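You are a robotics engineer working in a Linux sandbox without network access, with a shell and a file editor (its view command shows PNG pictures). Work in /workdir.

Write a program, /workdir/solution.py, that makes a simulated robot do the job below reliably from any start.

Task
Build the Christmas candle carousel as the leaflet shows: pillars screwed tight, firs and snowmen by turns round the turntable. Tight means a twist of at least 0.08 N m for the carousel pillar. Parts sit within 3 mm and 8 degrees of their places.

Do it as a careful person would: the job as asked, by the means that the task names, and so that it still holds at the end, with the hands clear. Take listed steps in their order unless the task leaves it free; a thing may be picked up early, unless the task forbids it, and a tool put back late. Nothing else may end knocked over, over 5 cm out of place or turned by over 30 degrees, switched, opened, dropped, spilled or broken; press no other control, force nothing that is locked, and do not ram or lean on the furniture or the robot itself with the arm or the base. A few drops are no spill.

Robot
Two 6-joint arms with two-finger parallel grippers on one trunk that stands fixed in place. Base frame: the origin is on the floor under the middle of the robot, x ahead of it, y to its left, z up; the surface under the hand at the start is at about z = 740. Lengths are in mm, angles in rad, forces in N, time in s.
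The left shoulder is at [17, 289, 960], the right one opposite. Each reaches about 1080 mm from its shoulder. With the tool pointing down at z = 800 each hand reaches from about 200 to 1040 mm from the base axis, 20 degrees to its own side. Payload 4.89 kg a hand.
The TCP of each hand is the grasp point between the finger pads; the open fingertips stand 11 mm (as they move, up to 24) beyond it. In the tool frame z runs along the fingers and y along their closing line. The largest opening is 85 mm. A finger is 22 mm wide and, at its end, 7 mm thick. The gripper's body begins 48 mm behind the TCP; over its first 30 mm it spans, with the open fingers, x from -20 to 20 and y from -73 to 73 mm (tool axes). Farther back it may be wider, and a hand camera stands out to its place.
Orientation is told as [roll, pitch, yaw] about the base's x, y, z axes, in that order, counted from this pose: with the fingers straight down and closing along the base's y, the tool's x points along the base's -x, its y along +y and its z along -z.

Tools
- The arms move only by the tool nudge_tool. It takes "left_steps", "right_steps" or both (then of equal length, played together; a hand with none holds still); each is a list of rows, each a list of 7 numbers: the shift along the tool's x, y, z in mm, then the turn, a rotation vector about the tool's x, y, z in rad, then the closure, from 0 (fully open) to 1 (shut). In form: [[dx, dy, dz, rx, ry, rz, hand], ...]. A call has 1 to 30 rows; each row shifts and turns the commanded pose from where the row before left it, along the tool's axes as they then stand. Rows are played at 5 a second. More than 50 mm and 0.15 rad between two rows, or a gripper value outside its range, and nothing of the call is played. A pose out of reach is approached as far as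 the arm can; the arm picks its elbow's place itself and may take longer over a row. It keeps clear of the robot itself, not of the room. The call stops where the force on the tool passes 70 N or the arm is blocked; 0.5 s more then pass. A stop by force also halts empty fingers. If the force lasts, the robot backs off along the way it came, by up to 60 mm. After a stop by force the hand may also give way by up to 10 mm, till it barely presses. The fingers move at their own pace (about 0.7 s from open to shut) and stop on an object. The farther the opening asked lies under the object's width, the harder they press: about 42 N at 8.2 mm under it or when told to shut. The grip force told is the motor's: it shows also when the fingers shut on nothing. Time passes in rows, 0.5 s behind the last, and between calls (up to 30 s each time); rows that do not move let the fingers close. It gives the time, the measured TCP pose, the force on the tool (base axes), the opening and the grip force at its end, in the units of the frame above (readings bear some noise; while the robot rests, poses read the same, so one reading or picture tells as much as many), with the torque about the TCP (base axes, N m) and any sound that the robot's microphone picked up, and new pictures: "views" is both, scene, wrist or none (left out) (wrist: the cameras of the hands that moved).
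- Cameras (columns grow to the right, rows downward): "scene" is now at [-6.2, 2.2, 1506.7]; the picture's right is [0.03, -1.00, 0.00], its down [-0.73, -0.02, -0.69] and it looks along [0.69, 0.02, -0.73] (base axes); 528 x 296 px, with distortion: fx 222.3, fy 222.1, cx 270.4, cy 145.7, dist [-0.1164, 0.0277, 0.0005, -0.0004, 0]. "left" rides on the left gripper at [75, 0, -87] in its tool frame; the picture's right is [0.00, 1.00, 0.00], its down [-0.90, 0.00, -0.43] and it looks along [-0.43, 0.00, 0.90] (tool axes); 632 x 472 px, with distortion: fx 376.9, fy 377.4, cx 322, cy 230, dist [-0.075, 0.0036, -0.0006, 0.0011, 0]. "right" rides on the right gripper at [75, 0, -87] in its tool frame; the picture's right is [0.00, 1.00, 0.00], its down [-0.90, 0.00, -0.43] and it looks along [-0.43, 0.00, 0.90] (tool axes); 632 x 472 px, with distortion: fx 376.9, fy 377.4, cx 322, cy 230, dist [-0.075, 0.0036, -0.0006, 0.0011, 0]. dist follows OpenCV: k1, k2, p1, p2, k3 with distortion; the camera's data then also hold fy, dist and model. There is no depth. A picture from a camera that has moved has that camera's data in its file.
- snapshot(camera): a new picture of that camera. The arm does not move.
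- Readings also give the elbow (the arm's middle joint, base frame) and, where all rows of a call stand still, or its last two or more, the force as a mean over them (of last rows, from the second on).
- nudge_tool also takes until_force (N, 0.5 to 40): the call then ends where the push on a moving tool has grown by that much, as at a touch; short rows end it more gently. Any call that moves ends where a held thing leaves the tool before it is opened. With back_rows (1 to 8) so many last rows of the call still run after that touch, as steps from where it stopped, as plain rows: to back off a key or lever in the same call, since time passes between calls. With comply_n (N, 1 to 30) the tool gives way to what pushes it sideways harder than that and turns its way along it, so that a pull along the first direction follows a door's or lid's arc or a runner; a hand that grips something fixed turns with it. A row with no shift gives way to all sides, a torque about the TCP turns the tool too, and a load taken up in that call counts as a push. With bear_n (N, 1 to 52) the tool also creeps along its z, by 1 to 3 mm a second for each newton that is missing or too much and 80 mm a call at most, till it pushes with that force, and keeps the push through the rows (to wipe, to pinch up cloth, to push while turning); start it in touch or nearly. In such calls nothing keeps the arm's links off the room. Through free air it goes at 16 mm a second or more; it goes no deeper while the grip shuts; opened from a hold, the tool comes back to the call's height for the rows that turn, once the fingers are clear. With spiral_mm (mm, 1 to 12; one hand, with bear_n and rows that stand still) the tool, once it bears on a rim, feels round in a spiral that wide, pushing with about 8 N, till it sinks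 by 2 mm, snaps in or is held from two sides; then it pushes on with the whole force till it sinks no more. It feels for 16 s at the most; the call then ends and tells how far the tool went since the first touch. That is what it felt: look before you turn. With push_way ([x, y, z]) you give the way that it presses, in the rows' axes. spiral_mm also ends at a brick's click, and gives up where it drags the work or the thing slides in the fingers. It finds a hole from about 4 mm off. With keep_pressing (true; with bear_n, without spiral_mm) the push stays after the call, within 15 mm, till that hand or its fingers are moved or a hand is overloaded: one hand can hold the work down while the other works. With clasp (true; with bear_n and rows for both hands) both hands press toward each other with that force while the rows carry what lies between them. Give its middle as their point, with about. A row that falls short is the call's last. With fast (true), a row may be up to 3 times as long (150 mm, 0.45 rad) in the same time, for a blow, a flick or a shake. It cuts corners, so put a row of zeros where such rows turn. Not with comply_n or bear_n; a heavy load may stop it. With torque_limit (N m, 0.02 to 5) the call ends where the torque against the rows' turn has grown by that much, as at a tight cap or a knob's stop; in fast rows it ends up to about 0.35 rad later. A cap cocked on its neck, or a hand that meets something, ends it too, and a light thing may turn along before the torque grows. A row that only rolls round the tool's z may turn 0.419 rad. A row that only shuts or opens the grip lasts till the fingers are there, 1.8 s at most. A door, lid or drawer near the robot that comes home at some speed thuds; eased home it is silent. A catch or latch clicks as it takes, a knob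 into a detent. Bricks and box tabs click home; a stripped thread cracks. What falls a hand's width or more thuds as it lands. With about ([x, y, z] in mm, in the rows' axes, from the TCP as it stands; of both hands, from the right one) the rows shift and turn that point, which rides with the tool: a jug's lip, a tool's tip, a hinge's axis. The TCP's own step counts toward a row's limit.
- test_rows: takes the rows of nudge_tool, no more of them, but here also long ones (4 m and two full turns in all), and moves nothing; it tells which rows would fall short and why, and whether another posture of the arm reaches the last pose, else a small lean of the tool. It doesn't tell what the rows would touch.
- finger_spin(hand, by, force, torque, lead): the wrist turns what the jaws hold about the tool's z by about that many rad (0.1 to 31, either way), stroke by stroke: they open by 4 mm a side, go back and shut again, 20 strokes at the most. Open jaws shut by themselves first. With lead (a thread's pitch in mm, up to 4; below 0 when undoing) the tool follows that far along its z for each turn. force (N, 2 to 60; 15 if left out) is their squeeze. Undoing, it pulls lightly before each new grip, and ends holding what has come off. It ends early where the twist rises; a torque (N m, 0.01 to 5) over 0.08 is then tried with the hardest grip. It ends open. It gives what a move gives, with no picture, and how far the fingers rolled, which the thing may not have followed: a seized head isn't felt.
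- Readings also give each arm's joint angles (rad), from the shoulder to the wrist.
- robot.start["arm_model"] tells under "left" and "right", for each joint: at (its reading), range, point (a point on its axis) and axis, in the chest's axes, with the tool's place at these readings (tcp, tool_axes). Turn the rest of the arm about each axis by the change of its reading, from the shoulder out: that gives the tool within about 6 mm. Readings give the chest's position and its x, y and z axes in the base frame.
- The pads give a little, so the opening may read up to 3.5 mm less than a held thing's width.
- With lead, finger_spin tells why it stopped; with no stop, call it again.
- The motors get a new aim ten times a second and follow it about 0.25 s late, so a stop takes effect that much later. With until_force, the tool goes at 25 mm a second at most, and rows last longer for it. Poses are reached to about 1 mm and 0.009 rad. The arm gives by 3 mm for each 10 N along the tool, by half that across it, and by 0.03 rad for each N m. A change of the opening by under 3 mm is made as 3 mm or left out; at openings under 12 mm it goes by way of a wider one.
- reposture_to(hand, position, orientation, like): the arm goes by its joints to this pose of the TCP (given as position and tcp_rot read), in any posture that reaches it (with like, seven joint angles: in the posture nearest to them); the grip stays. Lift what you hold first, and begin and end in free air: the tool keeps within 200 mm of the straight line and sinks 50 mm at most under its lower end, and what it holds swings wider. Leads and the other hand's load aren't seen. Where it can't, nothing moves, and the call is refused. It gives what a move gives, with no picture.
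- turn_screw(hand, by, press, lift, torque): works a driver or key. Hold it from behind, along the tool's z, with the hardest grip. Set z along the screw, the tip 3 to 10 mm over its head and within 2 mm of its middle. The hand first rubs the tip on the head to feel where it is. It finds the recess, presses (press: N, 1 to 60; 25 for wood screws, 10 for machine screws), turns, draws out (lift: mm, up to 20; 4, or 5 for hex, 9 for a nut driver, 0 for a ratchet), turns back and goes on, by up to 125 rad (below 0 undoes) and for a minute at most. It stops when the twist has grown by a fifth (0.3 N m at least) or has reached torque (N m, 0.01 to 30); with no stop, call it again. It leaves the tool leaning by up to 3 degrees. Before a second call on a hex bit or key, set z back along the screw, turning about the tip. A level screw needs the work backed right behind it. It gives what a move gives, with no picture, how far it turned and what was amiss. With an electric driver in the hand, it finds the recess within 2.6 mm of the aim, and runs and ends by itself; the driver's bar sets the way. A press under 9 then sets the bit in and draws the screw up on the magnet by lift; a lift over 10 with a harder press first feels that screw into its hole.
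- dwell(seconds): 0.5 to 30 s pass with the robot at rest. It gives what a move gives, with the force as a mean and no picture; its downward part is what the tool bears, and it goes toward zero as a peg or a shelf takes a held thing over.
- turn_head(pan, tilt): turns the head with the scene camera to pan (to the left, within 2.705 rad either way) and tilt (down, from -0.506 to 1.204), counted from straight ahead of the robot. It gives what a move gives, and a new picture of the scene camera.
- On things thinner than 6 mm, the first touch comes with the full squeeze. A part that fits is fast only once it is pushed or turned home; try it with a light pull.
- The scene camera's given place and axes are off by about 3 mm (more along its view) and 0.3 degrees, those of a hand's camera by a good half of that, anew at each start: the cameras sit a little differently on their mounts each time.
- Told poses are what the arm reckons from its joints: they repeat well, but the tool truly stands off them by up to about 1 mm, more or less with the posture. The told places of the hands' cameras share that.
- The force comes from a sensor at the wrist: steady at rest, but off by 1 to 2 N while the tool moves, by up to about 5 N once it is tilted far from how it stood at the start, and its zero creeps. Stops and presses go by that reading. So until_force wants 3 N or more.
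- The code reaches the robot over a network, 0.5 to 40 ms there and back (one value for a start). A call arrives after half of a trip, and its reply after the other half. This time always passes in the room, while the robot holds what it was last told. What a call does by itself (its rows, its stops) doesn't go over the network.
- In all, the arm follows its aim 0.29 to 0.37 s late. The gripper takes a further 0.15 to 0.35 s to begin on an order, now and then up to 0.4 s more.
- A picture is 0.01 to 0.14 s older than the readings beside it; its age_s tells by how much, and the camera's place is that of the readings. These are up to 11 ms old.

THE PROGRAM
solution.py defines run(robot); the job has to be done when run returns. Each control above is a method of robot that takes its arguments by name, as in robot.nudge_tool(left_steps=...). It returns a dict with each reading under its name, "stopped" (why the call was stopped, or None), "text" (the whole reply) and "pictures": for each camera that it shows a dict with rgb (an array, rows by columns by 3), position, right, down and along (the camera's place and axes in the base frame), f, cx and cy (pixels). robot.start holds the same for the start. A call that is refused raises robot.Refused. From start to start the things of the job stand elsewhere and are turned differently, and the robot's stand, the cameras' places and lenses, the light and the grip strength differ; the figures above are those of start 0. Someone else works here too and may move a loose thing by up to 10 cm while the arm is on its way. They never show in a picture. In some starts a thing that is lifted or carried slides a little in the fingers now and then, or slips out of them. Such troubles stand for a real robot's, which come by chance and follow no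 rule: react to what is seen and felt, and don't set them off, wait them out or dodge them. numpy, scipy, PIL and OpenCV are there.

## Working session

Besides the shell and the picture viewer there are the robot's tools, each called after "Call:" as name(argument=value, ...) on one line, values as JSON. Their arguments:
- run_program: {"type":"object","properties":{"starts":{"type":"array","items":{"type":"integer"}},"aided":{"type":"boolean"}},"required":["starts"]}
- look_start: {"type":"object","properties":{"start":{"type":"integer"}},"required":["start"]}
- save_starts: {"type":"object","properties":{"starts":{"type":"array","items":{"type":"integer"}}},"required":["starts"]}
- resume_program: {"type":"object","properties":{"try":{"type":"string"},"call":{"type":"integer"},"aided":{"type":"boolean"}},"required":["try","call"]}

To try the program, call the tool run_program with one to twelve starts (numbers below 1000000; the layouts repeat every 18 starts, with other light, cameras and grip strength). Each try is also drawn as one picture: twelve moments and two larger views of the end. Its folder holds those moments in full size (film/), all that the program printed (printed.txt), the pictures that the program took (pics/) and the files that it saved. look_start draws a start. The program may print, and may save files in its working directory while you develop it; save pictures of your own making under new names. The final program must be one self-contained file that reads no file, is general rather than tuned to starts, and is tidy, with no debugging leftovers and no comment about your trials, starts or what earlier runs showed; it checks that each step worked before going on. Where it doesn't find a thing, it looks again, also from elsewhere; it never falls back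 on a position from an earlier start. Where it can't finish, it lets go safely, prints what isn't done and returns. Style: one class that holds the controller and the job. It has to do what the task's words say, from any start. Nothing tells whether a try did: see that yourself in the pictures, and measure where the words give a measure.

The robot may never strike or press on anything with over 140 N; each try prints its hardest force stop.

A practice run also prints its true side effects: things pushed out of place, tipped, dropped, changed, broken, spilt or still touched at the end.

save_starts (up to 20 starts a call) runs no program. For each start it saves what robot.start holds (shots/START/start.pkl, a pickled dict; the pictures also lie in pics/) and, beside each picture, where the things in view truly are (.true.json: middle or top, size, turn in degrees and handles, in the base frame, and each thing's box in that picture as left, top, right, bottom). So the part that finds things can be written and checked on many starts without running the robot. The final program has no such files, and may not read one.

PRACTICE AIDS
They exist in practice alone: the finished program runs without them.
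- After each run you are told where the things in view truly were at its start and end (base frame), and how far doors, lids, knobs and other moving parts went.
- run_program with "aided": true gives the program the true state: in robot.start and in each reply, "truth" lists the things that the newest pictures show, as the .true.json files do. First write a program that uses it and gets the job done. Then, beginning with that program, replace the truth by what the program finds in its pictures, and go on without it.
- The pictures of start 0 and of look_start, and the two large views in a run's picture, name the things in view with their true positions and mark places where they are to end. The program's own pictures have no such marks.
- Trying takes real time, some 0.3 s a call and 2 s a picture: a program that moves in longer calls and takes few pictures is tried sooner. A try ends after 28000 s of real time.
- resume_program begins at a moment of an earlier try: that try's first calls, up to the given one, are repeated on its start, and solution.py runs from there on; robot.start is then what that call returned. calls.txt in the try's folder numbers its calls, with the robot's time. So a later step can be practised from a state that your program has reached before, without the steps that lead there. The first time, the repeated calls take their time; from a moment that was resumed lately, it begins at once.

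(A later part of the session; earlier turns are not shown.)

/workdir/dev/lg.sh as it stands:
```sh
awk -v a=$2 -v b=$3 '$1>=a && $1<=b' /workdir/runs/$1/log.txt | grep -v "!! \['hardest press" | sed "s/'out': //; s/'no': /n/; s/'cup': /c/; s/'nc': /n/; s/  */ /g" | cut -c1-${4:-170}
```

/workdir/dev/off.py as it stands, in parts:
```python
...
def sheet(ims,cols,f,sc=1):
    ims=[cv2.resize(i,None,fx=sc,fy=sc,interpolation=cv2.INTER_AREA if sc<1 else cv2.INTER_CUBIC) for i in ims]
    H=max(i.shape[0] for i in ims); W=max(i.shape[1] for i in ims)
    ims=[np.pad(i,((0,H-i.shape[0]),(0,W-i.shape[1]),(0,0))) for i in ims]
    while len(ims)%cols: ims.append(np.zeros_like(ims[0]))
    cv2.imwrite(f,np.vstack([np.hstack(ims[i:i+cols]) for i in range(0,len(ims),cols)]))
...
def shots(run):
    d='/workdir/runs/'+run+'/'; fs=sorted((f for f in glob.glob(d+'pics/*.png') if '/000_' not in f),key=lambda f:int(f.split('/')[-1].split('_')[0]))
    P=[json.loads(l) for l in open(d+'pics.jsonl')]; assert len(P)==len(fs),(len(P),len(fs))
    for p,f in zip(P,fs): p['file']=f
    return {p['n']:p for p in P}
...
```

Call:
run_program(starts=[108,109,110,111,114,115,119,122,124,125], aided=true)

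```text
start 108: the program ran to its end; ended at 992 s after 572 calls; force stops 0; side effects: none; picture: runs/022_start108/film.png
truly, at the start (base frame, mm): carousel base middle [713.0, -68.0, 755.0], turned -105.0 degrees; finial middle [848.0, 280.0, 754.0], turned -177.0 degrees; finial middle [870.0, -87.0, 754.0], turned 179.0 degrees; carousel turntable middle [820.0, -277.0, 835.0], turned 59.0 degrees; wooden fir middle [658.0, -224.0, 768.0], turned 178.0 degrees; wooden snowman middle [540.0, 68.0, 767.0], turned -154.0 degrees; wooden fir middle [639.0, -362.0, 768.0], turned -145.0 degrees; wooden snowman middle [665.0, -312.0, 767.0], turned -125.0 degrees; carousel bridge middle [560.0, -93.0, 746.0], turned -81.0 degrees; fan wheel middle [647.0, 215.0, 760.0], turned -32.0 degrees; short candle middle [612.0, -253.0, 771.0], turned 57.0 degrees; short candle middle [483.0, -311.0, 771.0], turned -29.0 degrees; short candle middle [545.0, -300.0, 775.0], turned -90.0 degrees; short candle middle [566.0, -406.0, 771.0], turned 83.0 degrees; carousel pillar middle [819.0, 123.0, 814.0], turned -89.0 degrees; carousel pillar middle [867.0, 177.0, 814.0], turned -54.0 degrees
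truly, at the end (base frame, mm): carousel base middle [713.0, -69.0, 755.0], turned -107.0 degrees; finial middle [848.0, 280.0, 754.0], turned -177.0 degrees; finial middle [870.0, -87.0, 754.0], turned 179.0 degrees; carousel turntable middle [713.0, -69.0, 856.0], turned 162.0 degrees; wooden fir middle [603.0, 25.0, 768.0], turned -175.0 degrees; wooden snowman middle [723.0, -39.0, 793.0], turned 43.0 degrees; wooden fir middle [639.0, -362.0, 768.0], turned -145.0 degrees; wooden snowman middle [727.0, -276.0, 751.0], turned -74.0 degrees; carousel bridge middle [560.0, -93.0, 746.0], turned -81.0 degrees; fan wheel middle [647.0, 215.0, 760.0], turned -32.0 degrees; short candle middle [612.0, -253.0, 771.0], turned 57.0 degrees; short candle middle [483.0, -311.0, 771.0], turned -29.0 degrees; short candle middle [545.0, -300.0, 775.0], turned -90.0 degrees; carousel pillar middle [732.0, -6.0, 833.0], turned -100.0 degrees; carousel pillar middle [694.0, -132.0, 833.0], turned -86.0 degrees; card holder middle [545.0, -280.0, 749.0], turned -90.0 degrees
Setback: the snowman slipped out
Setback: the snowman slipped out
Setback: the fir slipped out
FAILED ValueError('zero-size array to reduction operation maximum which has no identity')

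start 109: the program ran to its end; ended at 2957 s after 1309 calls; force stops 0; side effects: none; picture: runs/022_start109/film.png
truly, at the start (base frame, mm): carousel base middle [821.0, 32.0, 755.0], turned -94.0 degrees; finial middle [681.0, 85.0, 754.0], turned 57.0 degrees; finial middle [854.0, 223.0, 754.0], turned -147.0 degrees; carousel turntable middle [898.0, -163.0, 835.0], turned -79.0 degrees; wooden fir middle [665.0, -53.0, 768.0], turned -138.0 degrees; wooden snowman middle [676.0, 164.0, 767.0], turned 75.0 degrees; wooden fir middle [846.0, -262.0, 768.0], turned 67.0 degrees; wooden snowman middle [668.0, 11.0, 767.0], turned -134.0 degrees; carousel bridge middle [572.0, 28.0, 746.0], turned -115.0 degrees; fan wheel middle [655.0, 409.0, 760.0], turned -15.0 degrees; short candle middle [745.0, -168.0, 771.0], turned -50.0 degrees; short candle middle [586.0, -142.0, 775.0], turned -101.0 degrees; short candle middle [696.0, -101.0, 771.0], turned -143.0 degrees; short candle middle [595.0, -282.0, 771.0], turned 49.0 degrees; carousel pillar middle [798.0, 177.0, 814.0], turned -73.0 degrees; carousel pillar middle [722.0, 252.0, 814.0], turned -83.0 degrees
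truly, at the end (base frame, mm): carousel base middle [821.0, 34.0, 755.0], turned -96.0 degrees; finial middle [683.0, 79.0, 754.0], turned 63.0 degrees; finial middle [854.0, 223.0, 754.0], turned -147.0 degrees; carousel turntable middle [622.0, 157.0, 765.0], turned 69.0 degrees; wooden fir middle [665.0, -53.0, 768.0], turned -138.0 degrees; wooden snowman middle [620.0, 209.0, 751.0], turned 30.0 degrees; wooden fir middle [846.0, -262.0, 768.0], turned 67.0 degrees; wooden snowman middle [668.0, 11.0, 767.0], turned -134.0 degrees; carousel bridge middle [572.0, 27.0, 746.0], turned -114.0 degrees; fan wheel middle [655.0, 409.0, 760.0], turned -15.0 degrees; short candle middle [745.0, -168.0, 771.0], turned -50.0 degrees; short candle middle [586.0, -142.0, 775.0], turned -101.0 degrees; short candle middle [696.0, -101.0, 771.0], turned -143.0 degrees; short candle middle [595.0, -282.0, 771.0], turned 49.0 degrees; carousel pillar middle [815.0, -32.0, 833.0], turned 165.0 degrees; carousel pillar middle [828.0, 100.0, 833.0], turned -84.0 degrees
Setback: the pillar slipped out
Setback: the turntable slipped out
Setback: a turntable is not to be found
Setback: a turntable is not to be found
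Setback: a turntable is not to be found
Setback: a turntable is not to be found
Setback: a turntable is not to be found
Setback: a turntable is not to be found
Setback: a turntable is not to be found
Not done: turntable, snowman, fir, snowman, fir, candle, candle, candle, candle, bridge, finial, finial, fan

start 110: the program ran to its end; ended at 1617 s after 778 calls; force stops 0; side effects: none; picture: runs/022_start110/film.png
truly, at the start (base frame, mm): carousel base middle [781.0, 58.0, 755.0], turned -3.0 degrees; finial middle [595.0, -12.0, 754.0], turned -86.0 degrees; finial middle [588.0, 99.0, 754.0], turned -78.0 degrees; carousel turntable middle [753.0, -132.0, 835.0], turned 65.0 degrees; wooden fir middle [636.0, -29.0, 768.0], turned -8.0 degrees; wooden snowman middle [745.0, -231.0, 767.0], turned 26.0 degrees; wooden fir middle [642.0, -274.0, 768.0], turned -156.0 degrees; wooden snowman middle [650.0, -111.0, 767.0], turned 33.0 degrees; carousel bridge middle [517.0, 49.0, 746.0], turned -85.0 degrees; fan wheel middle [620.0, 294.0, 760.0], turned 75.0 degrees; short candle middle [511.0, -92.0, 775.0], turned -94.0 degrees; short candle middle [649.0, -166.0, 771.0], turned 89.0 degrees; short candle middle [650.0, -201.0, 771.0], turned 9.0 degrees; short candle middle [567.0, -263.0, 771.0], turned -154.0 degrees; carousel pillar middle [846.0, 220.0, 814.0], turned -123.0 degrees; carousel pillar middle [765.0, 282.0, 814.0], turned -127.0 degrees
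truly, at the end (base frame, mm): carousel base middle [778.0, 57.0, 755.0], turned -3.0 degrees; finial middle [595.0, -12.0, 754.0], turned -86.0 degrees; finial middle [588.0, 99.0, 754.0], turned -78.0 degrees; carousel turntable middle [779.0, 57.0, 856.0], turned 177.0 degrees; wooden fir middle [603.0, 160.0, 751.0], turned -90.0 degrees; wooden snowman middle [626.0, -68.0, 767.0], turned -49.0 degrees; wooden fir middle [744.0, 16.0, 772.0], turned -156.0 degrees; wooden snowman middle [811.0, 56.0, 793.0], turned -132.0 degrees; carousel bridge middle [517.0, 49.0, 746.0], turned -85.0 degrees; fan wheel middle [620.0, 294.0, 760.0], turned 75.0 degrees; short candle middle [511.0, -92.0, 775.0], turned -94.0 degrees; short candle middle [649.0, -166.0, 771.0], turned 89.0 degrees; short candle middle [650.0, -201.0, 771.0], turned 9.0 degrees; short candle middle [567.0, -263.0, 771.0], turned -154.0 degrees; carousel pillar middle [844.0, 54.0, 833.0], turned -130.0 degrees; carousel pillar middle [712.0, 61.0, 833.0], turned -166.0 degrees
Setback: the pillar slipped out
Setback: the turntable slipped out
Setback: the snowman slipped out
Setback: the fir slipped out
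Setback: the fingers did not close on the fir
Setback: the fingers met something at the fir
Setback: no grip picks up the fallen fir
Setback: the fingers met something at the fir
Setback: the fingers met something at the fir
Setback: the fingers met something at the fir
Setback: the fingers met something at the fir
Not done: fir, snowman, fir, candle, candle, candle, candle, bridge, finial, finial, fan

start 111: the program ran to its end; ended at 1249 s after 637 calls; force stops 0; side effects: none; picture: runs/022_start111/film.png
truly, at the start (base frame, mm): carousel base middle [689.0, 115.0, 755.0], turned 7.0 degrees; finial middle [627.0, -112.0, 754.0], turned 165.0 degrees; finial middle [858.0, 247.0, 754.0], turned 145.0 degrees; carousel turntable middle [768.0, -133.0, 835.0], turned -171.0 degrees; wooden fir middle [838.0, 71.0, 768.0], turned -119.0 degrees; wooden snowman middle [804.0, -51.0, 767.0], turned 78.0 degrees; wooden fir middle [659.0, -246.0, 768.0], turned 38.0 degrees; wooden snowman middle [509.0, 51.0, 767.0], turned -163.0 degrees; carousel bridge middle [492.0, -117.0, 746.0], turned 88.0 degrees; fan wheel middle [652.0, 332.0, 760.0], turned -98.0 degrees; short candle middle [608.0, -19.0, 771.0], turned 177.0 degrees; short candle middle [601.0, -60.0, 771.0], turned -121.0 degrees; short candle middle [676.0, -82.0, 771.0], turned 109.0 degrees; short candle middle [619.0, -292.0, 771.0], turned -109.0 degrees; carousel pillar middle [859.0, 178.0, 814.0], turned -84.0 degrees; carousel pillar middle [796.0, 275.0, 814.0], turned -114.0 degrees
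truly, at the end (base frame, mm): carousel base middle [687.0, 116.0, 755.0], turned 5.0 degrees; finial middle [621.0, 110.0, 910.0], turned -163.0 degrees; finial middle [752.0, 121.0, 910.0], turned 152.0 degrees; carousel turntable middle [687.0, 116.0, 856.0], turned -175.0 degrees; wooden fir middle [684.0, 148.0, 794.0], turned -134.0 degrees; wooden snowman middle [719.0, 118.0, 793.0], turned -119.0 degrees; wooden fir middle [689.0, 84.0, 794.0], turned -66.0 degrees; wooden snowman middle [655.0, 113.0, 793.0], turned 153.0 degrees; carousel bridge middle [686.0, 116.0, 889.0], turned -175.0 degrees; fan wheel middle [687.0, 116.0, 951.0], turned -120.0 degrees; short candle middle [742.0, 69.0, 789.0], turned -108.0 degrees; short candle middle [641.0, 61.0, 789.0], turned -76.0 degrees; short candle middle [733.0, 171.0, 789.0], turned 32.0 degrees; short candle middle [632.0, 163.0, 789.0], turned -168.0 degrees; carousel pillar middle [752.0, 121.0, 833.0], turned -92.0 degrees; carousel pillar middle [621.0, 110.0, 833.0], turned 177.0 degrees
Setback: the pillar slipped out
Setback: the fir slipped out
Setback: the fingers did not close on the finial
Setback: the fingers met something at the finial
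The carousel is built.

start 114: the program ran to its end; ended at 1343 s after 650 calls; force stops 0; side effects: none; picture: runs/022_start114/film.png
truly, at the start (base frame, mm): carousel base middle [781.0, 50.0, 755.0], turned 178.0 degrees; finial middle [520.0, -90.0, 754.0], turned 76.0 degrees; finial middle [669.0, 306.0, 754.0], turned 59.0 degrees; carousel turntable middle [797.0, -221.0, 835.0], turned -52.0 degrees; wooden fir middle [637.0, -130.0, 768.0], turned 101.0 degrees; wooden snowman middle [481.0, -136.0, 767.0], turned 81.0 degrees; wooden fir middle [650.0, -333.0, 768.0], turned -131.0 degrees; wooden snowman middle [655.0, -11.0, 767.0], turned 160.0 degrees; carousel bridge middle [600.0, 79.0, 746.0], turned -94.0 degrees; fan wheel middle [545.0, 279.0, 760.0], turned 11.0 degrees; short candle middle [574.0, -48.0, 771.0], turned 64.0 degrees; short candle middle [574.0, -175.0, 775.0], turned -91.0 degrees; short candle middle [552.0, -318.0, 771.0], turned -44.0 degrees; short candle middle [495.0, -268.0, 771.0], turned -120.0 degrees; carousel pillar middle [725.0, 220.0, 814.0], turned -87.0 degrees; carousel pillar middle [812.0, 304.0, 814.0], turned -58.0 degrees
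truly, at the end (base frame, mm): carousel base middle [781.0, 53.0, 755.0], turned 176.0 degrees; finial middle [715.0, 57.0, 910.0], turned 108.0 degrees; finial middle [847.0, 48.0, 910.0], turned 50.0 degrees; carousel turntable middle [781.0, 53.0, 856.0], turned 173.0 degrees; wooden fir middle [777.0, 21.0, 794.0], turned -109.0 degrees; wooden snowman middle [813.0, 49.0, 793.0], turned -138.0 degrees; wooden fir middle [785.0, 85.0, 794.0], turned 119.0 degrees; wooden snowman middle [750.0, 57.0, 793.0], turned -94.0 degrees; carousel bridge middle [781.0, 52.0, 889.0], turned 176.0 degrees; fan wheel middle [781.0, 53.0, 951.0], turned -4.0 degrees; short candle middle [836.0, 99.0, 789.0], turned -22.0 degrees; short candle middle [828.0, -2.0, 789.0], turned 7.0 degrees; short candle middle [726.0, 5.0, 789.0], turned 24.0 degrees; short candle middle [734.0, 108.0, 789.0], turned -143.0 degrees; carousel pillar middle [847.0, 48.0, 833.0], turned -97.0 degrees; carousel pillar middle [715.0, 58.0, 833.0], turned -174.0 degrees
Setback: the pillar slipped out
Setback: the turntable slipped out
Setback: the snowman slipped out
Setback: the fir slipped out
The carousel is built.

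start 115: the program ran to its end; ended at 902 s after 449 calls; force stops 0; side effects: none; picture: runs/022_start115/film.png
truly, at the start (base frame, mm): carousel base middle [685.0, 2.0, 755.0], turned -87.0 degrees; finial middle [788.0, 150.0, 754.0], turned -128.0 degrees; finial middle [569.0, 137.0, 754.0], turned 42.0 degrees; carousel turntable middle [760.0, -241.0, 835.0], turned 150.0 degrees; wooden fir middle [638.0, -161.0, 768.0], turned 6.0 degrees; wooden snowman middle [817.0, -96.0, 767.0], turned 20.0 degrees; wooden fir middle [609.0, -332.0, 768.0], turned 5.0 degrees; wooden snowman middle [556.0, -119.0, 767.0], turned 101.0 degrees; carousel bridge middle [524.0, -7.0, 746.0], turned -91.0 degrees; fan wheel middle [613.0, 277.0, 760.0], turned -72.0 degrees; short candle middle [490.0, -151.0, 771.0], turned -132.0 degrees; short candle middle [650.0, -249.0, 771.0], turned 160.0 degrees; short candle middle [482.0, -292.0, 771.0], turned 87.0 degrees; short candle middle [535.0, -363.0, 771.0], turned -144.0 degrees; carousel pillar middle [743.0, 171.0, 814.0], turned -77.0 degrees; carousel pillar middle [764.0, 241.0, 814.0], turned -63.0 degrees
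truly, at the end (base frame, mm): carousel base middle [686.0, -1.0, 755.0], turned -89.0 degrees; finial middle [685.0, 65.0, 910.0], turned 149.0 degrees; finial middle [688.0, -67.0, 910.0], turned 94.0 degrees; carousel turntable middle [686.0, -1.0, 856.0], turned 91.0 degrees; wooden fir middle [718.0, 0.0, 794.0], turned 167.0 degrees; wooden snowman middle [685.0, 31.0, 793.0], turned -79.0 degrees; wooden fir middle [654.0, -2.0, 794.0], turned 18.0 degrees; wooden snowman middle [687.0, -33.0, 793.0], turned 145.0 degrees; carousel bridge middle [686.0, -1.0, 889.0], turned -89.0 degrees; fan wheel middle [686.0, -1.0, 951.0], turned -94.0 degrees; short candle middle [737.0, 51.0, 789.0], turned 125.0 degrees; short candle middle [738.0, -51.0, 789.0], turned -50.0 degrees; short candle middle [636.0, -53.0, 789.0], turned 116.0 degrees; short candle middle [634.0, 49.0, 789.0], turned -143.0 degrees; carousel pillar middle [687.0, -67.0, 833.0], turned -102.0 degrees; carousel pillar middle [685.0, 65.0, 833.0], turned -87.0 degrees
Setback: the fir slipped out
The carousel is built.

start 119: the program ran to its end; ended at 1391 s after 678 calls; force stops 0; side effects: none; picture: runs/022_start119/film.png
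truly, at the start (base frame, mm): carousel base middle [813.0, -48.0, 755.0], turned 167.0 degrees; finial middle [900.0, 170.0, 754.0], turned -20.0 degrees; finial middle [917.0, 126.0, 754.0], turned 92.0 degrees; carousel turntable middle [863.0, -255.0, 835.0], turned 129.0 degrees; wooden fir middle [666.0, -240.0, 768.0], turned 86.0 degrees; wooden snowman middle [739.0, -297.0, 767.0], turned 33.0 degrees; wooden fir middle [756.0, -350.0, 768.0], turned -83.0 degrees; wooden snowman middle [669.0, -118.0, 767.0], turned -17.0 degrees; carousel bridge middle [578.0, -14.0, 746.0], turned 60.0 degrees; fan wheel middle [672.0, 228.0, 760.0], turned -151.0 degrees; short candle middle [615.0, -157.0, 771.0], turned 134.0 degrees; short candle middle [538.0, -252.0, 771.0], turned -99.0 degrees; short candle middle [653.0, -304.0, 771.0], turned -152.0 degrees; short candle middle [722.0, -437.0, 771.0], turned -121.0 degrees; carousel pillar middle [801.0, 91.0, 814.0], turned -87.0 degrees; carousel pillar middle [858.0, 106.0, 814.0], turned -71.0 degrees
truly, at the end (base frame, mm): carousel base middle [810.0, -49.0, 755.0], turned 166.0 degrees; finial middle [747.0, -33.0, 910.0], turned -27.0 degrees; finial middle [874.0, -66.0, 910.0], turned 123.0 degrees; carousel turntable middle [811.0, -49.0, 856.0], turned -105.0 degrees; wooden fir middle [802.0, -80.0, 794.0], turned 67.0 degrees; wooden snowman middle [780.0, -41.0, 793.0], turned -125.0 degrees; wooden fir middle [818.0, -18.0, 794.0], turned -129.0 degrees; wooden snowman middle [842.0, -57.0, 793.0], turned 125.0 degrees; carousel bridge middle [811.0, -49.0, 889.0], turned -15.0 degrees; fan wheel middle [811.0, -49.0, 951.0], turned -166.0 degrees; short candle middle [873.0, -13.0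, 789.0], turned 172.0 degrees; short candle middle [774.0, 12.0, 789.0], turned -153.0 degrees; short candle middle [847.0, -111.0, 789.0], turned -69.0 degrees; short candle middle [749.0, -86.0, 789.0], turned -60.0 degrees; carousel pillar middle [747.0, -33.0, 833.0], turned -93.0 degrees; carousel pillar middle [874.0, -66.0, 833.0], turned -77.0 degrees
Setback: the turntable slipped out
Setback: the fir slipped out
Setback: the snowman slipped out
Setback: the candle slipped out
The carousel is built.

start 122: the program ran to its end; ended at 1681 s after 891 calls; force stops 0; side effects: py figure0 on the floor; picture: runs/022_start122/film.png
truly, at the start (base frame, mm): carousel base middle [771.0, -65.0, 755.0], turned -162.0 degrees; finial middle [540.0, 66.0, 754.0], turned 172.0 degrees; finial middle [788.0, 257.0, 754.0], turned -157.0 degrees; carousel turntable middle [851.0, -279.0, 835.0], turned -18.0 degrees; wooden fir middle [677.0, -218.0, 768.0], turned -53.0 degrees; wooden snowman middle [616.0, -423.0, 767.0], turned -96.0 degrees; wooden fir middle [757.0, -348.0, 768.0], turned -120.0 degrees; wooden snowman middle [768.0, -469.0, 767.0], turned 36.0 degrees; carousel bridge middle [606.0, 10.0, 746.0], turned -77.0 degrees; fan wheel middle [660.0, 221.0, 760.0], turned -109.0 degrees; short candle middle [622.0, -130.0, 771.0], turned 128.0 degrees; short candle middle [533.0, -233.0, 771.0], turned -59.0 degrees; short candle middle [555.0, -288.0, 771.0], turned -63.0 degrees; short candle middle [749.0, -257.0, 771.0], turned -61.0 degrees; carousel pillar middle [909.0, 99.0, 814.0], turned -86.0 degrees; carousel pillar middle [829.0, 85.0, 814.0], turned -93.0 degrees
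truly, at the end (base frame, mm): carousel base middle [772.0, -66.0, 755.0], turned -163.0 degrees; finial middle [539.0, 64.0, 754.0], turned 175.0 degrees; finial middle [788.0, 257.0, 754.0], turned -157.0 degrees; carousel turntable middle [772.0, -66.0, 856.0], turned 106.0 degrees; wooden snowman middle [763.0, -35.0, 793.0], turned -161.0 degrees; wooden fir middle [741.0, -75.0, 794.0], turned -120.0 degrees; wooden snowman middle [781.0, -97.0, 793.0], turned 153.0 degrees; carousel bridge middle [606.0, 10.0, 746.0], turned -77.0 degrees; fan wheel middle [660.0, 221.0, 760.0], turned -109.0 degrees; short candle middle [622.0, -130.0, 771.0], turned 128.0 degrees; short candle middle [533.0, -233.0, 771.0], turned -59.0 degrees; short candle middle [555.0, -288.0, 771.0], turned -63.0 degrees; short candle middle [749.0, -257.0, 771.0], turned -61.0 degrees; carousel pillar middle [709.0, -85.0, 833.0], turned -167.0 degrees; carousel pillar middle [835.0, -47.0, 833.0], turned -101.0 degrees; card holder middle [595.0, -280.0, 749.0], turned -90.0 degrees
Setback: the pillar slipped out
Setback: the fir slipped out
Setback: a fir is not to be found
Setback: a fir is not to be found
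Setback: a fir is not to be found
Setback: a fir is not to be found
Setback: a fir is not to be found
Setback: a fir is not to be found
Setback: a fir is not to be found
Setback: a fir is not to be found
Not done: fir, candle, candle, candle, candle, bridge, finial, finial, fan

start 124: the program ran to its end; ended at 1379 s after 676 calls; force stops 0; side effects: none; picture: runs/022_start124/film.png
truly, at the start (base frame, mm): carousel base middle [824.0, -50.0, 755.0], turned 174.0 degrees; finial middle [934.0, 140.0, 754.0], turned 104.0 degrees; finial middle [600.0, 21.0, 754.0], turned 30.0 degrees; carousel turntable middle [794.0, -233.0, 835.0], turned -42.0 degrees; wooden fir middle [584.0, -111.0, 768.0], turned -64.0 degrees; wooden snowman middle [743.0, -390.0, 767.0], turned -122.0 degrees; wooden fir middle [755.0, -342.0, 768.0], turned 103.0 degrees; wooden snowman middle [707.0, -338.0, 767.0], turned -119.0 degrees; carousel bridge middle [656.0, -93.0, 746.0], turned 88.0 degrees; fan wheel middle [714.0, 207.0, 760.0], turned -96.0 degrees; short candle middle [563.0, -201.0, 771.0], turned -147.0 degrees; short candle middle [595.0, -158.0, 771.0], turned 173.0 degrees; short candle middle [562.0, -278.0, 771.0], turned -9.0 degrees; short candle middle [637.0, -392.0, 771.0], turned -68.0 degrees; carousel pillar middle [876.0, 91.0, 814.0], turned -108.0 degrees; carousel pillar middle [839.0, 198.0, 814.0], turned -96.0 degrees
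truly, at the end (base frame, mm): carousel base middle [825.0, -51.0, 755.0], turned 173.0 degrees; finial middle [891.0, -58.0, 910.0], turned 104.0 degrees; finial middle [759.0, -43.0, 910.0], turned 45.0 degrees; carousel turntable middle [825.0, -51.0, 856.0], turned -8.0 degrees; wooden fir middle [829.0, -19.0, 794.0], turned -141.0 degrees; wooden snowman middle [793.0, -46.0, 793.0], turned -146.0 degrees; wooden fir middle [821.0, -82.0, 794.0], turned 55.0 degrees; wooden snowman middle [857.0, -55.0, 793.0], turned 50.0 degrees; carousel bridge middle [825.0, -50.0, 889.0], turned -7.0 degrees; fan wheel middle [825.0, -51.0, 951.0], turned -118.0 degrees; short candle middle [882.0, -6.0, 789.0], turned 142.0 degrees; short candle middle [781.0, 6.0, 789.0], turned -77.0 degrees; short candle middle [769.0, -95.0, 789.0], turned -6.0 degrees; carousel pillar middle [890.0, -59.0, 833.0], turned -119.0 degrees; carousel pillar middle [759.0, -43.0, 833.0], turned -110.0 degrees; card holder middle [595.0, -280.0, 749.0], turned -90.0 degrees
Setback: the pillar slipped out
Setback: the turntable slipped out
Setback: the snowman slipped out
Setback: the fir slipped out
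The carousel is built.

start 125: the program ran to its end; ended at 1758 s after 840 calls; force stops 0; side effects: none; picture: runs/022_start125/film.png
truly, at the start (base frame, mm): carousel base middle [870.0, 59.0, 755.0], turned -97.0 degrees; finial middle [1024.0, -43.0, 754.0], turned -127.0 degrees; finial middle [728.0, 125.0, 754.0], turned -36.0 degrees; carousel turntable middle [915.0, -140.0, 835.0], turned -90.0 degrees; wooden fir middle [814.0, -98.0, 768.0], turned 126.0 degrees; wooden snowman middle [797.0, -224.0, 767.0], turned -118.0 degrees; wooden fir middle [890.0, -234.0, 768.0], turned 149.0 degrees; wooden snowman middle [1025.0, -122.0, 767.0], turned 79.0 degrees; carousel bridge middle [648.0, 55.0, 746.0], turned -80.0 degrees; fan wheel middle [749.0, 348.0, 760.0], turned 63.0 degrees; short candle middle [751.0, -70.0, 771.0], turned 51.0 degrees; short candle middle [664.0, -77.0, 771.0], turned 161.0 degrees; short candle middle [794.0, -268.0, 771.0], turned 108.0 degrees; short candle middle [746.0, -237.0, 771.0], turned 19.0 degrees; carousel pillar middle [835.0, 198.0, 814.0], turned -110.0 degrees; carousel pillar middle [962.0, 209.0, 814.0], turned -97.0 degrees
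truly, at the end (base frame, mm): carousel base middle [846.0, 56.0, 755.0], turned -106.0 degrees; finial middle [828.0, -7.0, 910.0], turned -73.0 degrees; finial middle [864.0, 120.0, 910.0], turned 54.0 degrees; carousel turntable middle [846.0, 56.0, 856.0], turned 164.0 degrees; wooden snowman middle [837.0, 25.0, 793.0], turned 95.0 degrees; wooden fir middle [816.0, 65.0, 794.0], turned 133.0 degrees; wooden snowman middle [855.0, 87.0, 793.0], turned -125.0 degrees; carousel bridge middle [846.0, 55.0, 889.0], turned -106.0 degrees; fan wheel middle [847.0, 56.0, 951.0], turned 40.0 degrees; short candle middle [783.0, 21.0, 789.0], turned -118.0 degrees; short candle middle [910.0, 91.0, 789.0], turned -162.0 degrees; short candle middle [811.0, 119.0, 789.0], turned 85.0 degrees; short candle middle [881.0, -7.0, 789.0], turned -18.0 degrees; carousel pillar middle [864.0, 119.0, 833.0], turned -118.0 degrees; carousel pillar middle [828.0, -8.0, 833.0], turned -140.0 degrees
Setback: the pillar slipped out
Setback: the snowman slipped out
Setback: the fir slipped out
Setback: the candle slipped out
Setback: no grip picks up the fallen candle
Setback: no grip picks up the fallen candle
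Setback: the fingers did not close on the candle
The carousel is built.
```

```bash
cd /workdir && grep -A22 FAILED runs/022_start108/log.txt | grep -vE "^\s+[\^~]+" | cut -c1-170 | tail -14; f() { echo == $1; sh dev/lg.sh 022_start$1 $2 $3 190 | grep -E "INJ|SETB|ident|STEP (make|tidy|rest|relay)|in_place|search|sight|plan|!!" | awk '{k=$1 $3 $4; if(k==p && $3=="plan"){next}; p=k; print}' | head -$4; }; n=$(grep "INJECT turn" runs/022_start109/log.txt | awk '{print $1}'); f 109 $n $((n+110)) 16;  n=$(grep "INJECT fir" runs/022_start122/log.txt | awk '{print $1}'); f 122 $((n-12)) $((n+45)) 12
```

```text
 572  991.5  FAILED ^^^^^^^^^^^^^^^^^^^^^^^^^^^^^^^^^^^^^^^^^^^^^^^^^^^^^^^^^^^^^^^^^^^^^^^^^^^^^^^^^^^^^^^^^^^^
  File "solution.py", line 1357, in <genexpr>
    if any(self.restand(part, tight) or not stands(part) and self.relay(part, tight) for part in parts):
  File "solution.py", line 1779, in g
    try: return getattr(CarouselBuilder,name)(s,*a)
  File "solution.py", line 1318, in restand
    takes = self.takes(part, 'stand', tight)
  File "solution.py", line 1159, in takes
    if worth.max() > -np.inf:
    return umr_maximum(a, axis, None, out, keepdims, initial, where)
ValueError: zero-size array to reduction operation maximum which has no identity

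 572  991.5  END
== 109
 209 432.7 INJECT turntable [787.4, 5.8, 967.4]
 210 432.7 !! ['heard: thud']
 212 436.6 SETBACK the turntable slipped out
 244 496.5 identify snowman [1007.5, 250.0, 767.8] False mid [1020.1, 244.9, 765.0] lean 0.0 bearing 0.0 sup 0.18 true d[-400.1, -35.9, -13.3] z736.0 tilt90 yaw30.0
 244 496.5 search turntable [([622, 157, 765], 104)]
 250 512.4 identify turntable [1000.4, 419.5, 758.4] False mid [1004.3, 423.4, 765.6] lean 90.0 bearing 91.99 sup 0.09 true d[-382.2, -267.4, -0.6] z679.0 tilt104 yaw69.0
 256 525.4 identify turntable [993.5, -28.3, 802.9] False mid [985.7, -38.2, 818.0] lean 0.0 bearing 0.0 sup 0.08 true d[-363.7, 195.2, -54.0] z679.0 tilt104 yaw69.0
 263 542.5 identify turntable [562.0, 196.5, 779.3] False mid [576.4, 189.1, 779.1] lean 76.51 bearing 146.11 sup 0.16 true d[46.5, -32.7, -14.4] z679.0 tilt104 yaw69.0
 263 542.5 search snowman [([668, 11, 767], 0)]
 269 560.1 identify snowman [620.0, 210.7, 750.0] True mid [621.1, 209.6, 750.7] lean 90.0 bearing 120.48 sup 0.7 true d[-1.5, 0.1, 0.3] z736.0 tilt90 yaw30.0
 293 608.2 search turntable [([622, 157, 765], 104)]
 299 622.5 identify turntable [985.0, 435.9, 772.5] False mid [983.9, 464.0, 761.0] lean 96.94 bearing 94.58 sup 0.17 true d[-361.8, -308.1, 4.1] z679.0 tilt104 yaw69.0
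 305 635.7 identify turntable [1009.7, -37.6, 801.6] False mid [1008.3, -64.0, 808.3] lean 0.0 bearing 0.0 sup 0.11 true d[-386.3, 221.0, -44.3] z679.0 tilt104 yaw69.0
 312 654.6 identify turntable [620.3, 160.2, 762.6] False mid [602.1, 171.6, 771.6] lean 104.11 bearing -33.79 sup 0.26 true d[19.1, -14.0, -6.4] z679.0 tilt104 yaw69.0
 312 654.6 search snowman [([668, 11, 767], 0)]
 318 672.0 identify snowman [622.6, 196.9, 767.9] True mid [621.0, 209.7, 751.2] lean 90.0 bearing 120.61 sup 0.65 true d[-1.4, -0.1, -0.2] z736.0 tilt90 yaw30.0
== 122
 251 500.3 sight turntable [772.6, -66.6, 761.1] moved [-0.0, 0.3, 0.1] {'soc': 0.22} true d[-0.6, 0.6, 0.1] z761.0 tilt0 yaw16.0
 251 500.3 plan fir [670.6, -218.4, 779.6] ('right', 0.4, 23, 0, 18.5, [0.13, 0.4, 0.0, -1.18, 0.4, 0.0]) 0.73
 254 506.4 sight fir [679.0, -218.3, 740.0] moved [1.5, -0.8, 0.0] {0.73, n125} true d[-2.0, 0.3, 0.0] z740.0 tilt0 yaw-53.0
 260 521.6 INJECT fir [582.2, 60.9, 843.7]
 261 521.6 !! ['heard: thud']
 262 522.6 !! ['heard: thud']
 263 523.8 !! ['heard: thud']
 263 525.2 SETBACK the fir slipped out
 288 567.7 search fir [([757, -348, 768], 0)]
```

```bash
cd /workdir && f() { echo == $1; sh dev/lg.sh 022_start$1 $2 $3 190 | grep -E "INJ|SETB|ident|in_place|sight|plan|!!" | awk '{k=$1 $3 $4; if(k==p && $3=="plan"){next}; p=k; print}' | head -$4; }; n=$(grep "INJECT fir" runs/022_start110/log.txt | awk '{print $1}'); f 110 $n $((n+260)) 36;  n=$(grep "did not close" runs/022_start111/log.txt | awk '{print $1}'); f 111 $((n-12)) $((n+90)) 18
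```

```text
== 110
 433 844.6 INJECT fir [779.9, 27.4, 817.1]
 436 848.7 SETBACK the fir slipped out
 468 912.3 identify fir [750.3, 27.3, 776.1] True mid [745.5, 27.5, 775.7] lean 101.91 bearing 169.07 sup 0.64 true d[1.6, 0.4, 1.4] z754.0 tilt110 yaw-100.0
 468 912.3 plan fir [740.8, 24.7, 794.1] across bank-0.2 ('right', 0.85, np.float64(28.0), 0, -2.3, [1.38, 0.85, -0.21, 1.57, 0.85, -0.21]) 0.07
 472 925.1 sight fir [775.9, 34.1, 781.4] moved [3.6, 11.7, 0.0] {0.42, n185} true d[-1.5, -4.7, 1.4] z754.0 tilt110 yaw-100.0
 477 935.3 SETBACK the fingers did not close on the fir
 503 984.3 in_place fir 0.15 {0.15, n154} true d[-19.6, 10.6, -10.3] z767.0 tilt83 yaw-123.0
 503 984.3 in_place snowman 0.02 {0.02, n179} true d[-6.2, 33.8, -13.3] z764.0 tilt97 yaw-1.0
 509 999.5 identify fir [773.0, 95.6, 776.8] True mid [761.7, 100.7, 784.3] lean 83.37 bearing 148.82 sup 0.83 true d[0.4, -0.7, -0.3] z767.0 tilt83 yaw-123.0
 515 1014.9 identify fir [746.6, 7.9, 774.5] True mid [743.6, 16.9, 773.3] lean 80.09 bearing 120.36 sup 0.81 true d[0.5, -1.0, -0.3] z751.0 tilt80 yaw-156.0
 521 1031.9 identify snowman [750.4, 86.2, 770.1] True mid [739.4, 96.7, 780.3] lean 98.23 bearing 114.77 sup 0.74 true d[0.3, -1.0, -0.4] z764.0 tilt97 yaw-1.0
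 521 1031.9 plan fir [765.4, 103.6, 799.7] across bank0.1 ('left', -0.6, np.float64(28.0), 0, 5.2, [1.03, -0.6, 0.12, 1.57, -0.6, 0.12]) 0.02
 524 1041.8 sight fir [785.3, 85.9, 781.1] moved [-0.1, -0.4, 0.0] {0.63, n165} true d[0.3, -0.6, -0.3] z767.0 tilt83 yaw-123.0
 539 1073.5 identify fir [607.8, 159.5, 753.7] True mid [603.0, 160.8, 750.4] lean 101.11 bearing 177.95 sup 0.8 true d[0.1, -0.8, 0.6] z731.0 tilt102 yaw-90.0
 539 1073.5 plan snowman [736.1, 103.8, 798.4] ('left', 0.65, 21, 0, 8.6, [2.0, -1.06, 0.0, -0.65, 0.65, 0.0]) 0.05
 543 1086.2 sight snowman [751.4, 71.3, 784.3] moved [0.4, -0.5, 0.0] {0.66, n174} true d[0.1, -1.4, -0.4] z764.0 tilt97 yaw-4.0
 552 1112.0 plan fir [747.7, 1.9, 791.9] tight bank0.2 ('right', -1.9, 19, 0, -3.9, [-1.04, -0.5, 0.2, -0.0, -0.5, 0.0]) 0.13
 556 1125.5 sight fir [758.3, -7.0, 768.5] moved [0.8, -0.2, 0.0] {0.67, n121} true d[-0.1, -0.7, -1.3] z751.0 tilt80 yaw-156.0
 559 1131.1 SETBACK the fingers met something at the fir
 592 1197.8 identify fir [603.3, 161.4, 749.9] True mid [602.4, 161.0, 750.7] lean 100.63 bearing 177.7 sup 0.8 true d[0.7, -1.0, 0.3] z731.0 tilt102 yaw-90.0
 598 1212.5 identify fir [745.8, 9.6, 775.2] True mid [743.6, 17.0, 773.3] lean 80.19 bearing 120.39 sup 0.81 true d[0.4, -1.1, -1.3] z751.0 tilt80 yaw-156.0
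 598 1212.5 SETBACK no grip picks up the fallen fir
 628 1276.1 identify fir [603.0, 161.3, 749.9] True mid [602.3, 160.8, 750.8] lean 100.83 bearing 177.56 sup 0.81 true d[0.8, -0.8, 0.2] z731.0 tilt102 yaw-90.0
 634 1290.9 identify fir [746.9, 8.8, 774.4] True mid [743.4, 17.1, 773.6] lean 80.96 bearing 119.92 sup 0.8 true d[0.7, -1.2, -1.6] z751.0 tilt80 yaw-156.0
 634 1290.9 plan fir [747.2, 2.2, 792.3] tight bank0.2 ('right', -1.9, 19, 0, 2.7, [-1.05, -0.48, 0.2, 0.0, -0.49, 0.0]) 0.09
 638 1306.1 sight fir [758.1, -6.9, 769.2] moved [1.0, -0.1, 0.0] {0.71, n111} true d[0.1, -0.9, -1.6] z751.0 tilt80 yaw-156.0
 641 1311.2 SETBACK the fingers met something at the fir
 673 1374.7 identify fir [603.2, 161.5, 750.6] True mid [602.5, 160.8, 750.3] lean 100.33 bearing 177.51 sup 0.8 true d[0.6, -0.8, 0.7] z731.0 tilt102 yaw-90.0
 679 1389.2 identify fir [748.4, 7.7, 771.2] True mid [743.4, 16.9, 773.3] lean 80.0 bearing 120.01 sup 0.8 true d[0.6, -1.0, -1.3] z751.0 tilt80 yaw-156.0
 679 1389.2 plan fir [747.4, 1.9, 791.8] tight bank0.2 ('right', -1.9, 19, 0, -0.4, [-1.05, -0.5, 0.2, -0.0, -0.5, 0.0]) 0.03
 683 1403.5 sight fir [758.4, -6.8, 768.4] moved [1.2, 0.1, 0.0] {0.67, n115} true d[-0.3, -0.9, -1.3] z751.0 tilt80 yaw-156.0
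 686 1408.7 SETBACK the fingers met something at the fir
== 111
 505 1005.8 plan finial [857.5, 250.0, 772.0] ('left', 0, 14, 0, 19.7, [-0.0, 0.0, 0.0, 0.13, 0.0, 0.0]) 1.03
 508 1011.4 sight finial [858.2, 247.2, 740.0] moved [0.7, -2.8, 0.0] {0.85, n69} true d[-0.2, -0.2, -0.4] z740.0 tilt0 yaw145.0
 513 1020.2 SETBACK the fingers did not close on the finial
 539 1063.3 in_place candle 0.53 {0.53, n135} true d[-0.2, 0.0, 0.2] z758.0 tilt0 yaw32.0
 545 1077.8 identify finial [927.5, 305.0, 754.4] True mid [927.2, 302.9, 754.4] lean 0.0 bearing 0.0 sup 0.94 true d[-0.2, 0.1, -0.4] z740.0 tilt0 yaw151.0
 545 1077.8 plan finial [924.3, 305.0, 771.6] ('left', 0.2, 14, 0, 16.8, [-0.65, 0.2, 0.0, -0.0, 0.2, 0.0]) 0.24
 548 1083.8 sight finial [927.3, 302.4, 740.0] moved [0.1, -0.5, 0.0] {0.86, n73} true d[-0.3, 0.6, -0.4] z740.0 tilt0 yaw151.0
 551 1087.7 SETBACK the fingers met something at the finial
 576 1129.5 plan finial [924.0, 304.5, 771.6] ('left', 0.2, 14, 0, 16.9, [0.13, 0.2, 0.0, 0.13, 0.2, 0.0]) 0.4
 579 1139.0 sight finial [927.2, 302.5, 740.0] moved [-0.3, -2.5, 0.0] {0.88, n74} true d[-0.2, 0.5, -0.4] z740.0 tilt0 yaw151.0
 593 1163.8 plan finial [627.5, -110.0, 772.0] ('left', 0, 14, 0, 19.6, [-0.52, 0.0, 0.0, 0.13, 0.0, 0.0]) 0.8
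 596 1170.3 sight finial [626.6, -112.0, 740.0] moved [-0.9, -2.0, 0.0] {0.87, n68} true d[0.4, 0.0, -0.4] z740.0 tilt0 yaw165.0
```

```bash
cd /workdir && grep -E "^ *(549|550|551) " runs/022_start111/calls.txt | cut -c1-200; sed -n '1,3p' runs/022_start111/calls.txt | cut -c1-200; python3 - <<'E'
exec(open('/workdir/dev/off.py').read())
ims=[]
P=shots('022_start111'); ims+=[cv2.imread(P[n]['file'])[::-1,::-1] for n in P if 540<n<=548][-2:]
P=shots('022_start110'); ims+=[cv2.imread(P[n]['file'])[::-1,::-1] for n in (472,556)]
P=shots('022_start109'); ims+=[cv2.imread(P[n]['file'])[::-1,::-1] for n in P if 306<n<=312][:2]
sheet(ims,3,'/tmp/a.png',0.85)
E
```

```text
549 1085.0 s nudge_tool
550 1086.7 s nudge_tool
551 1087.7 s nudge_tool
1 2.2 s nudge_tool
2 5.1 s nudge_tool
3 5.1 s snapshot
```

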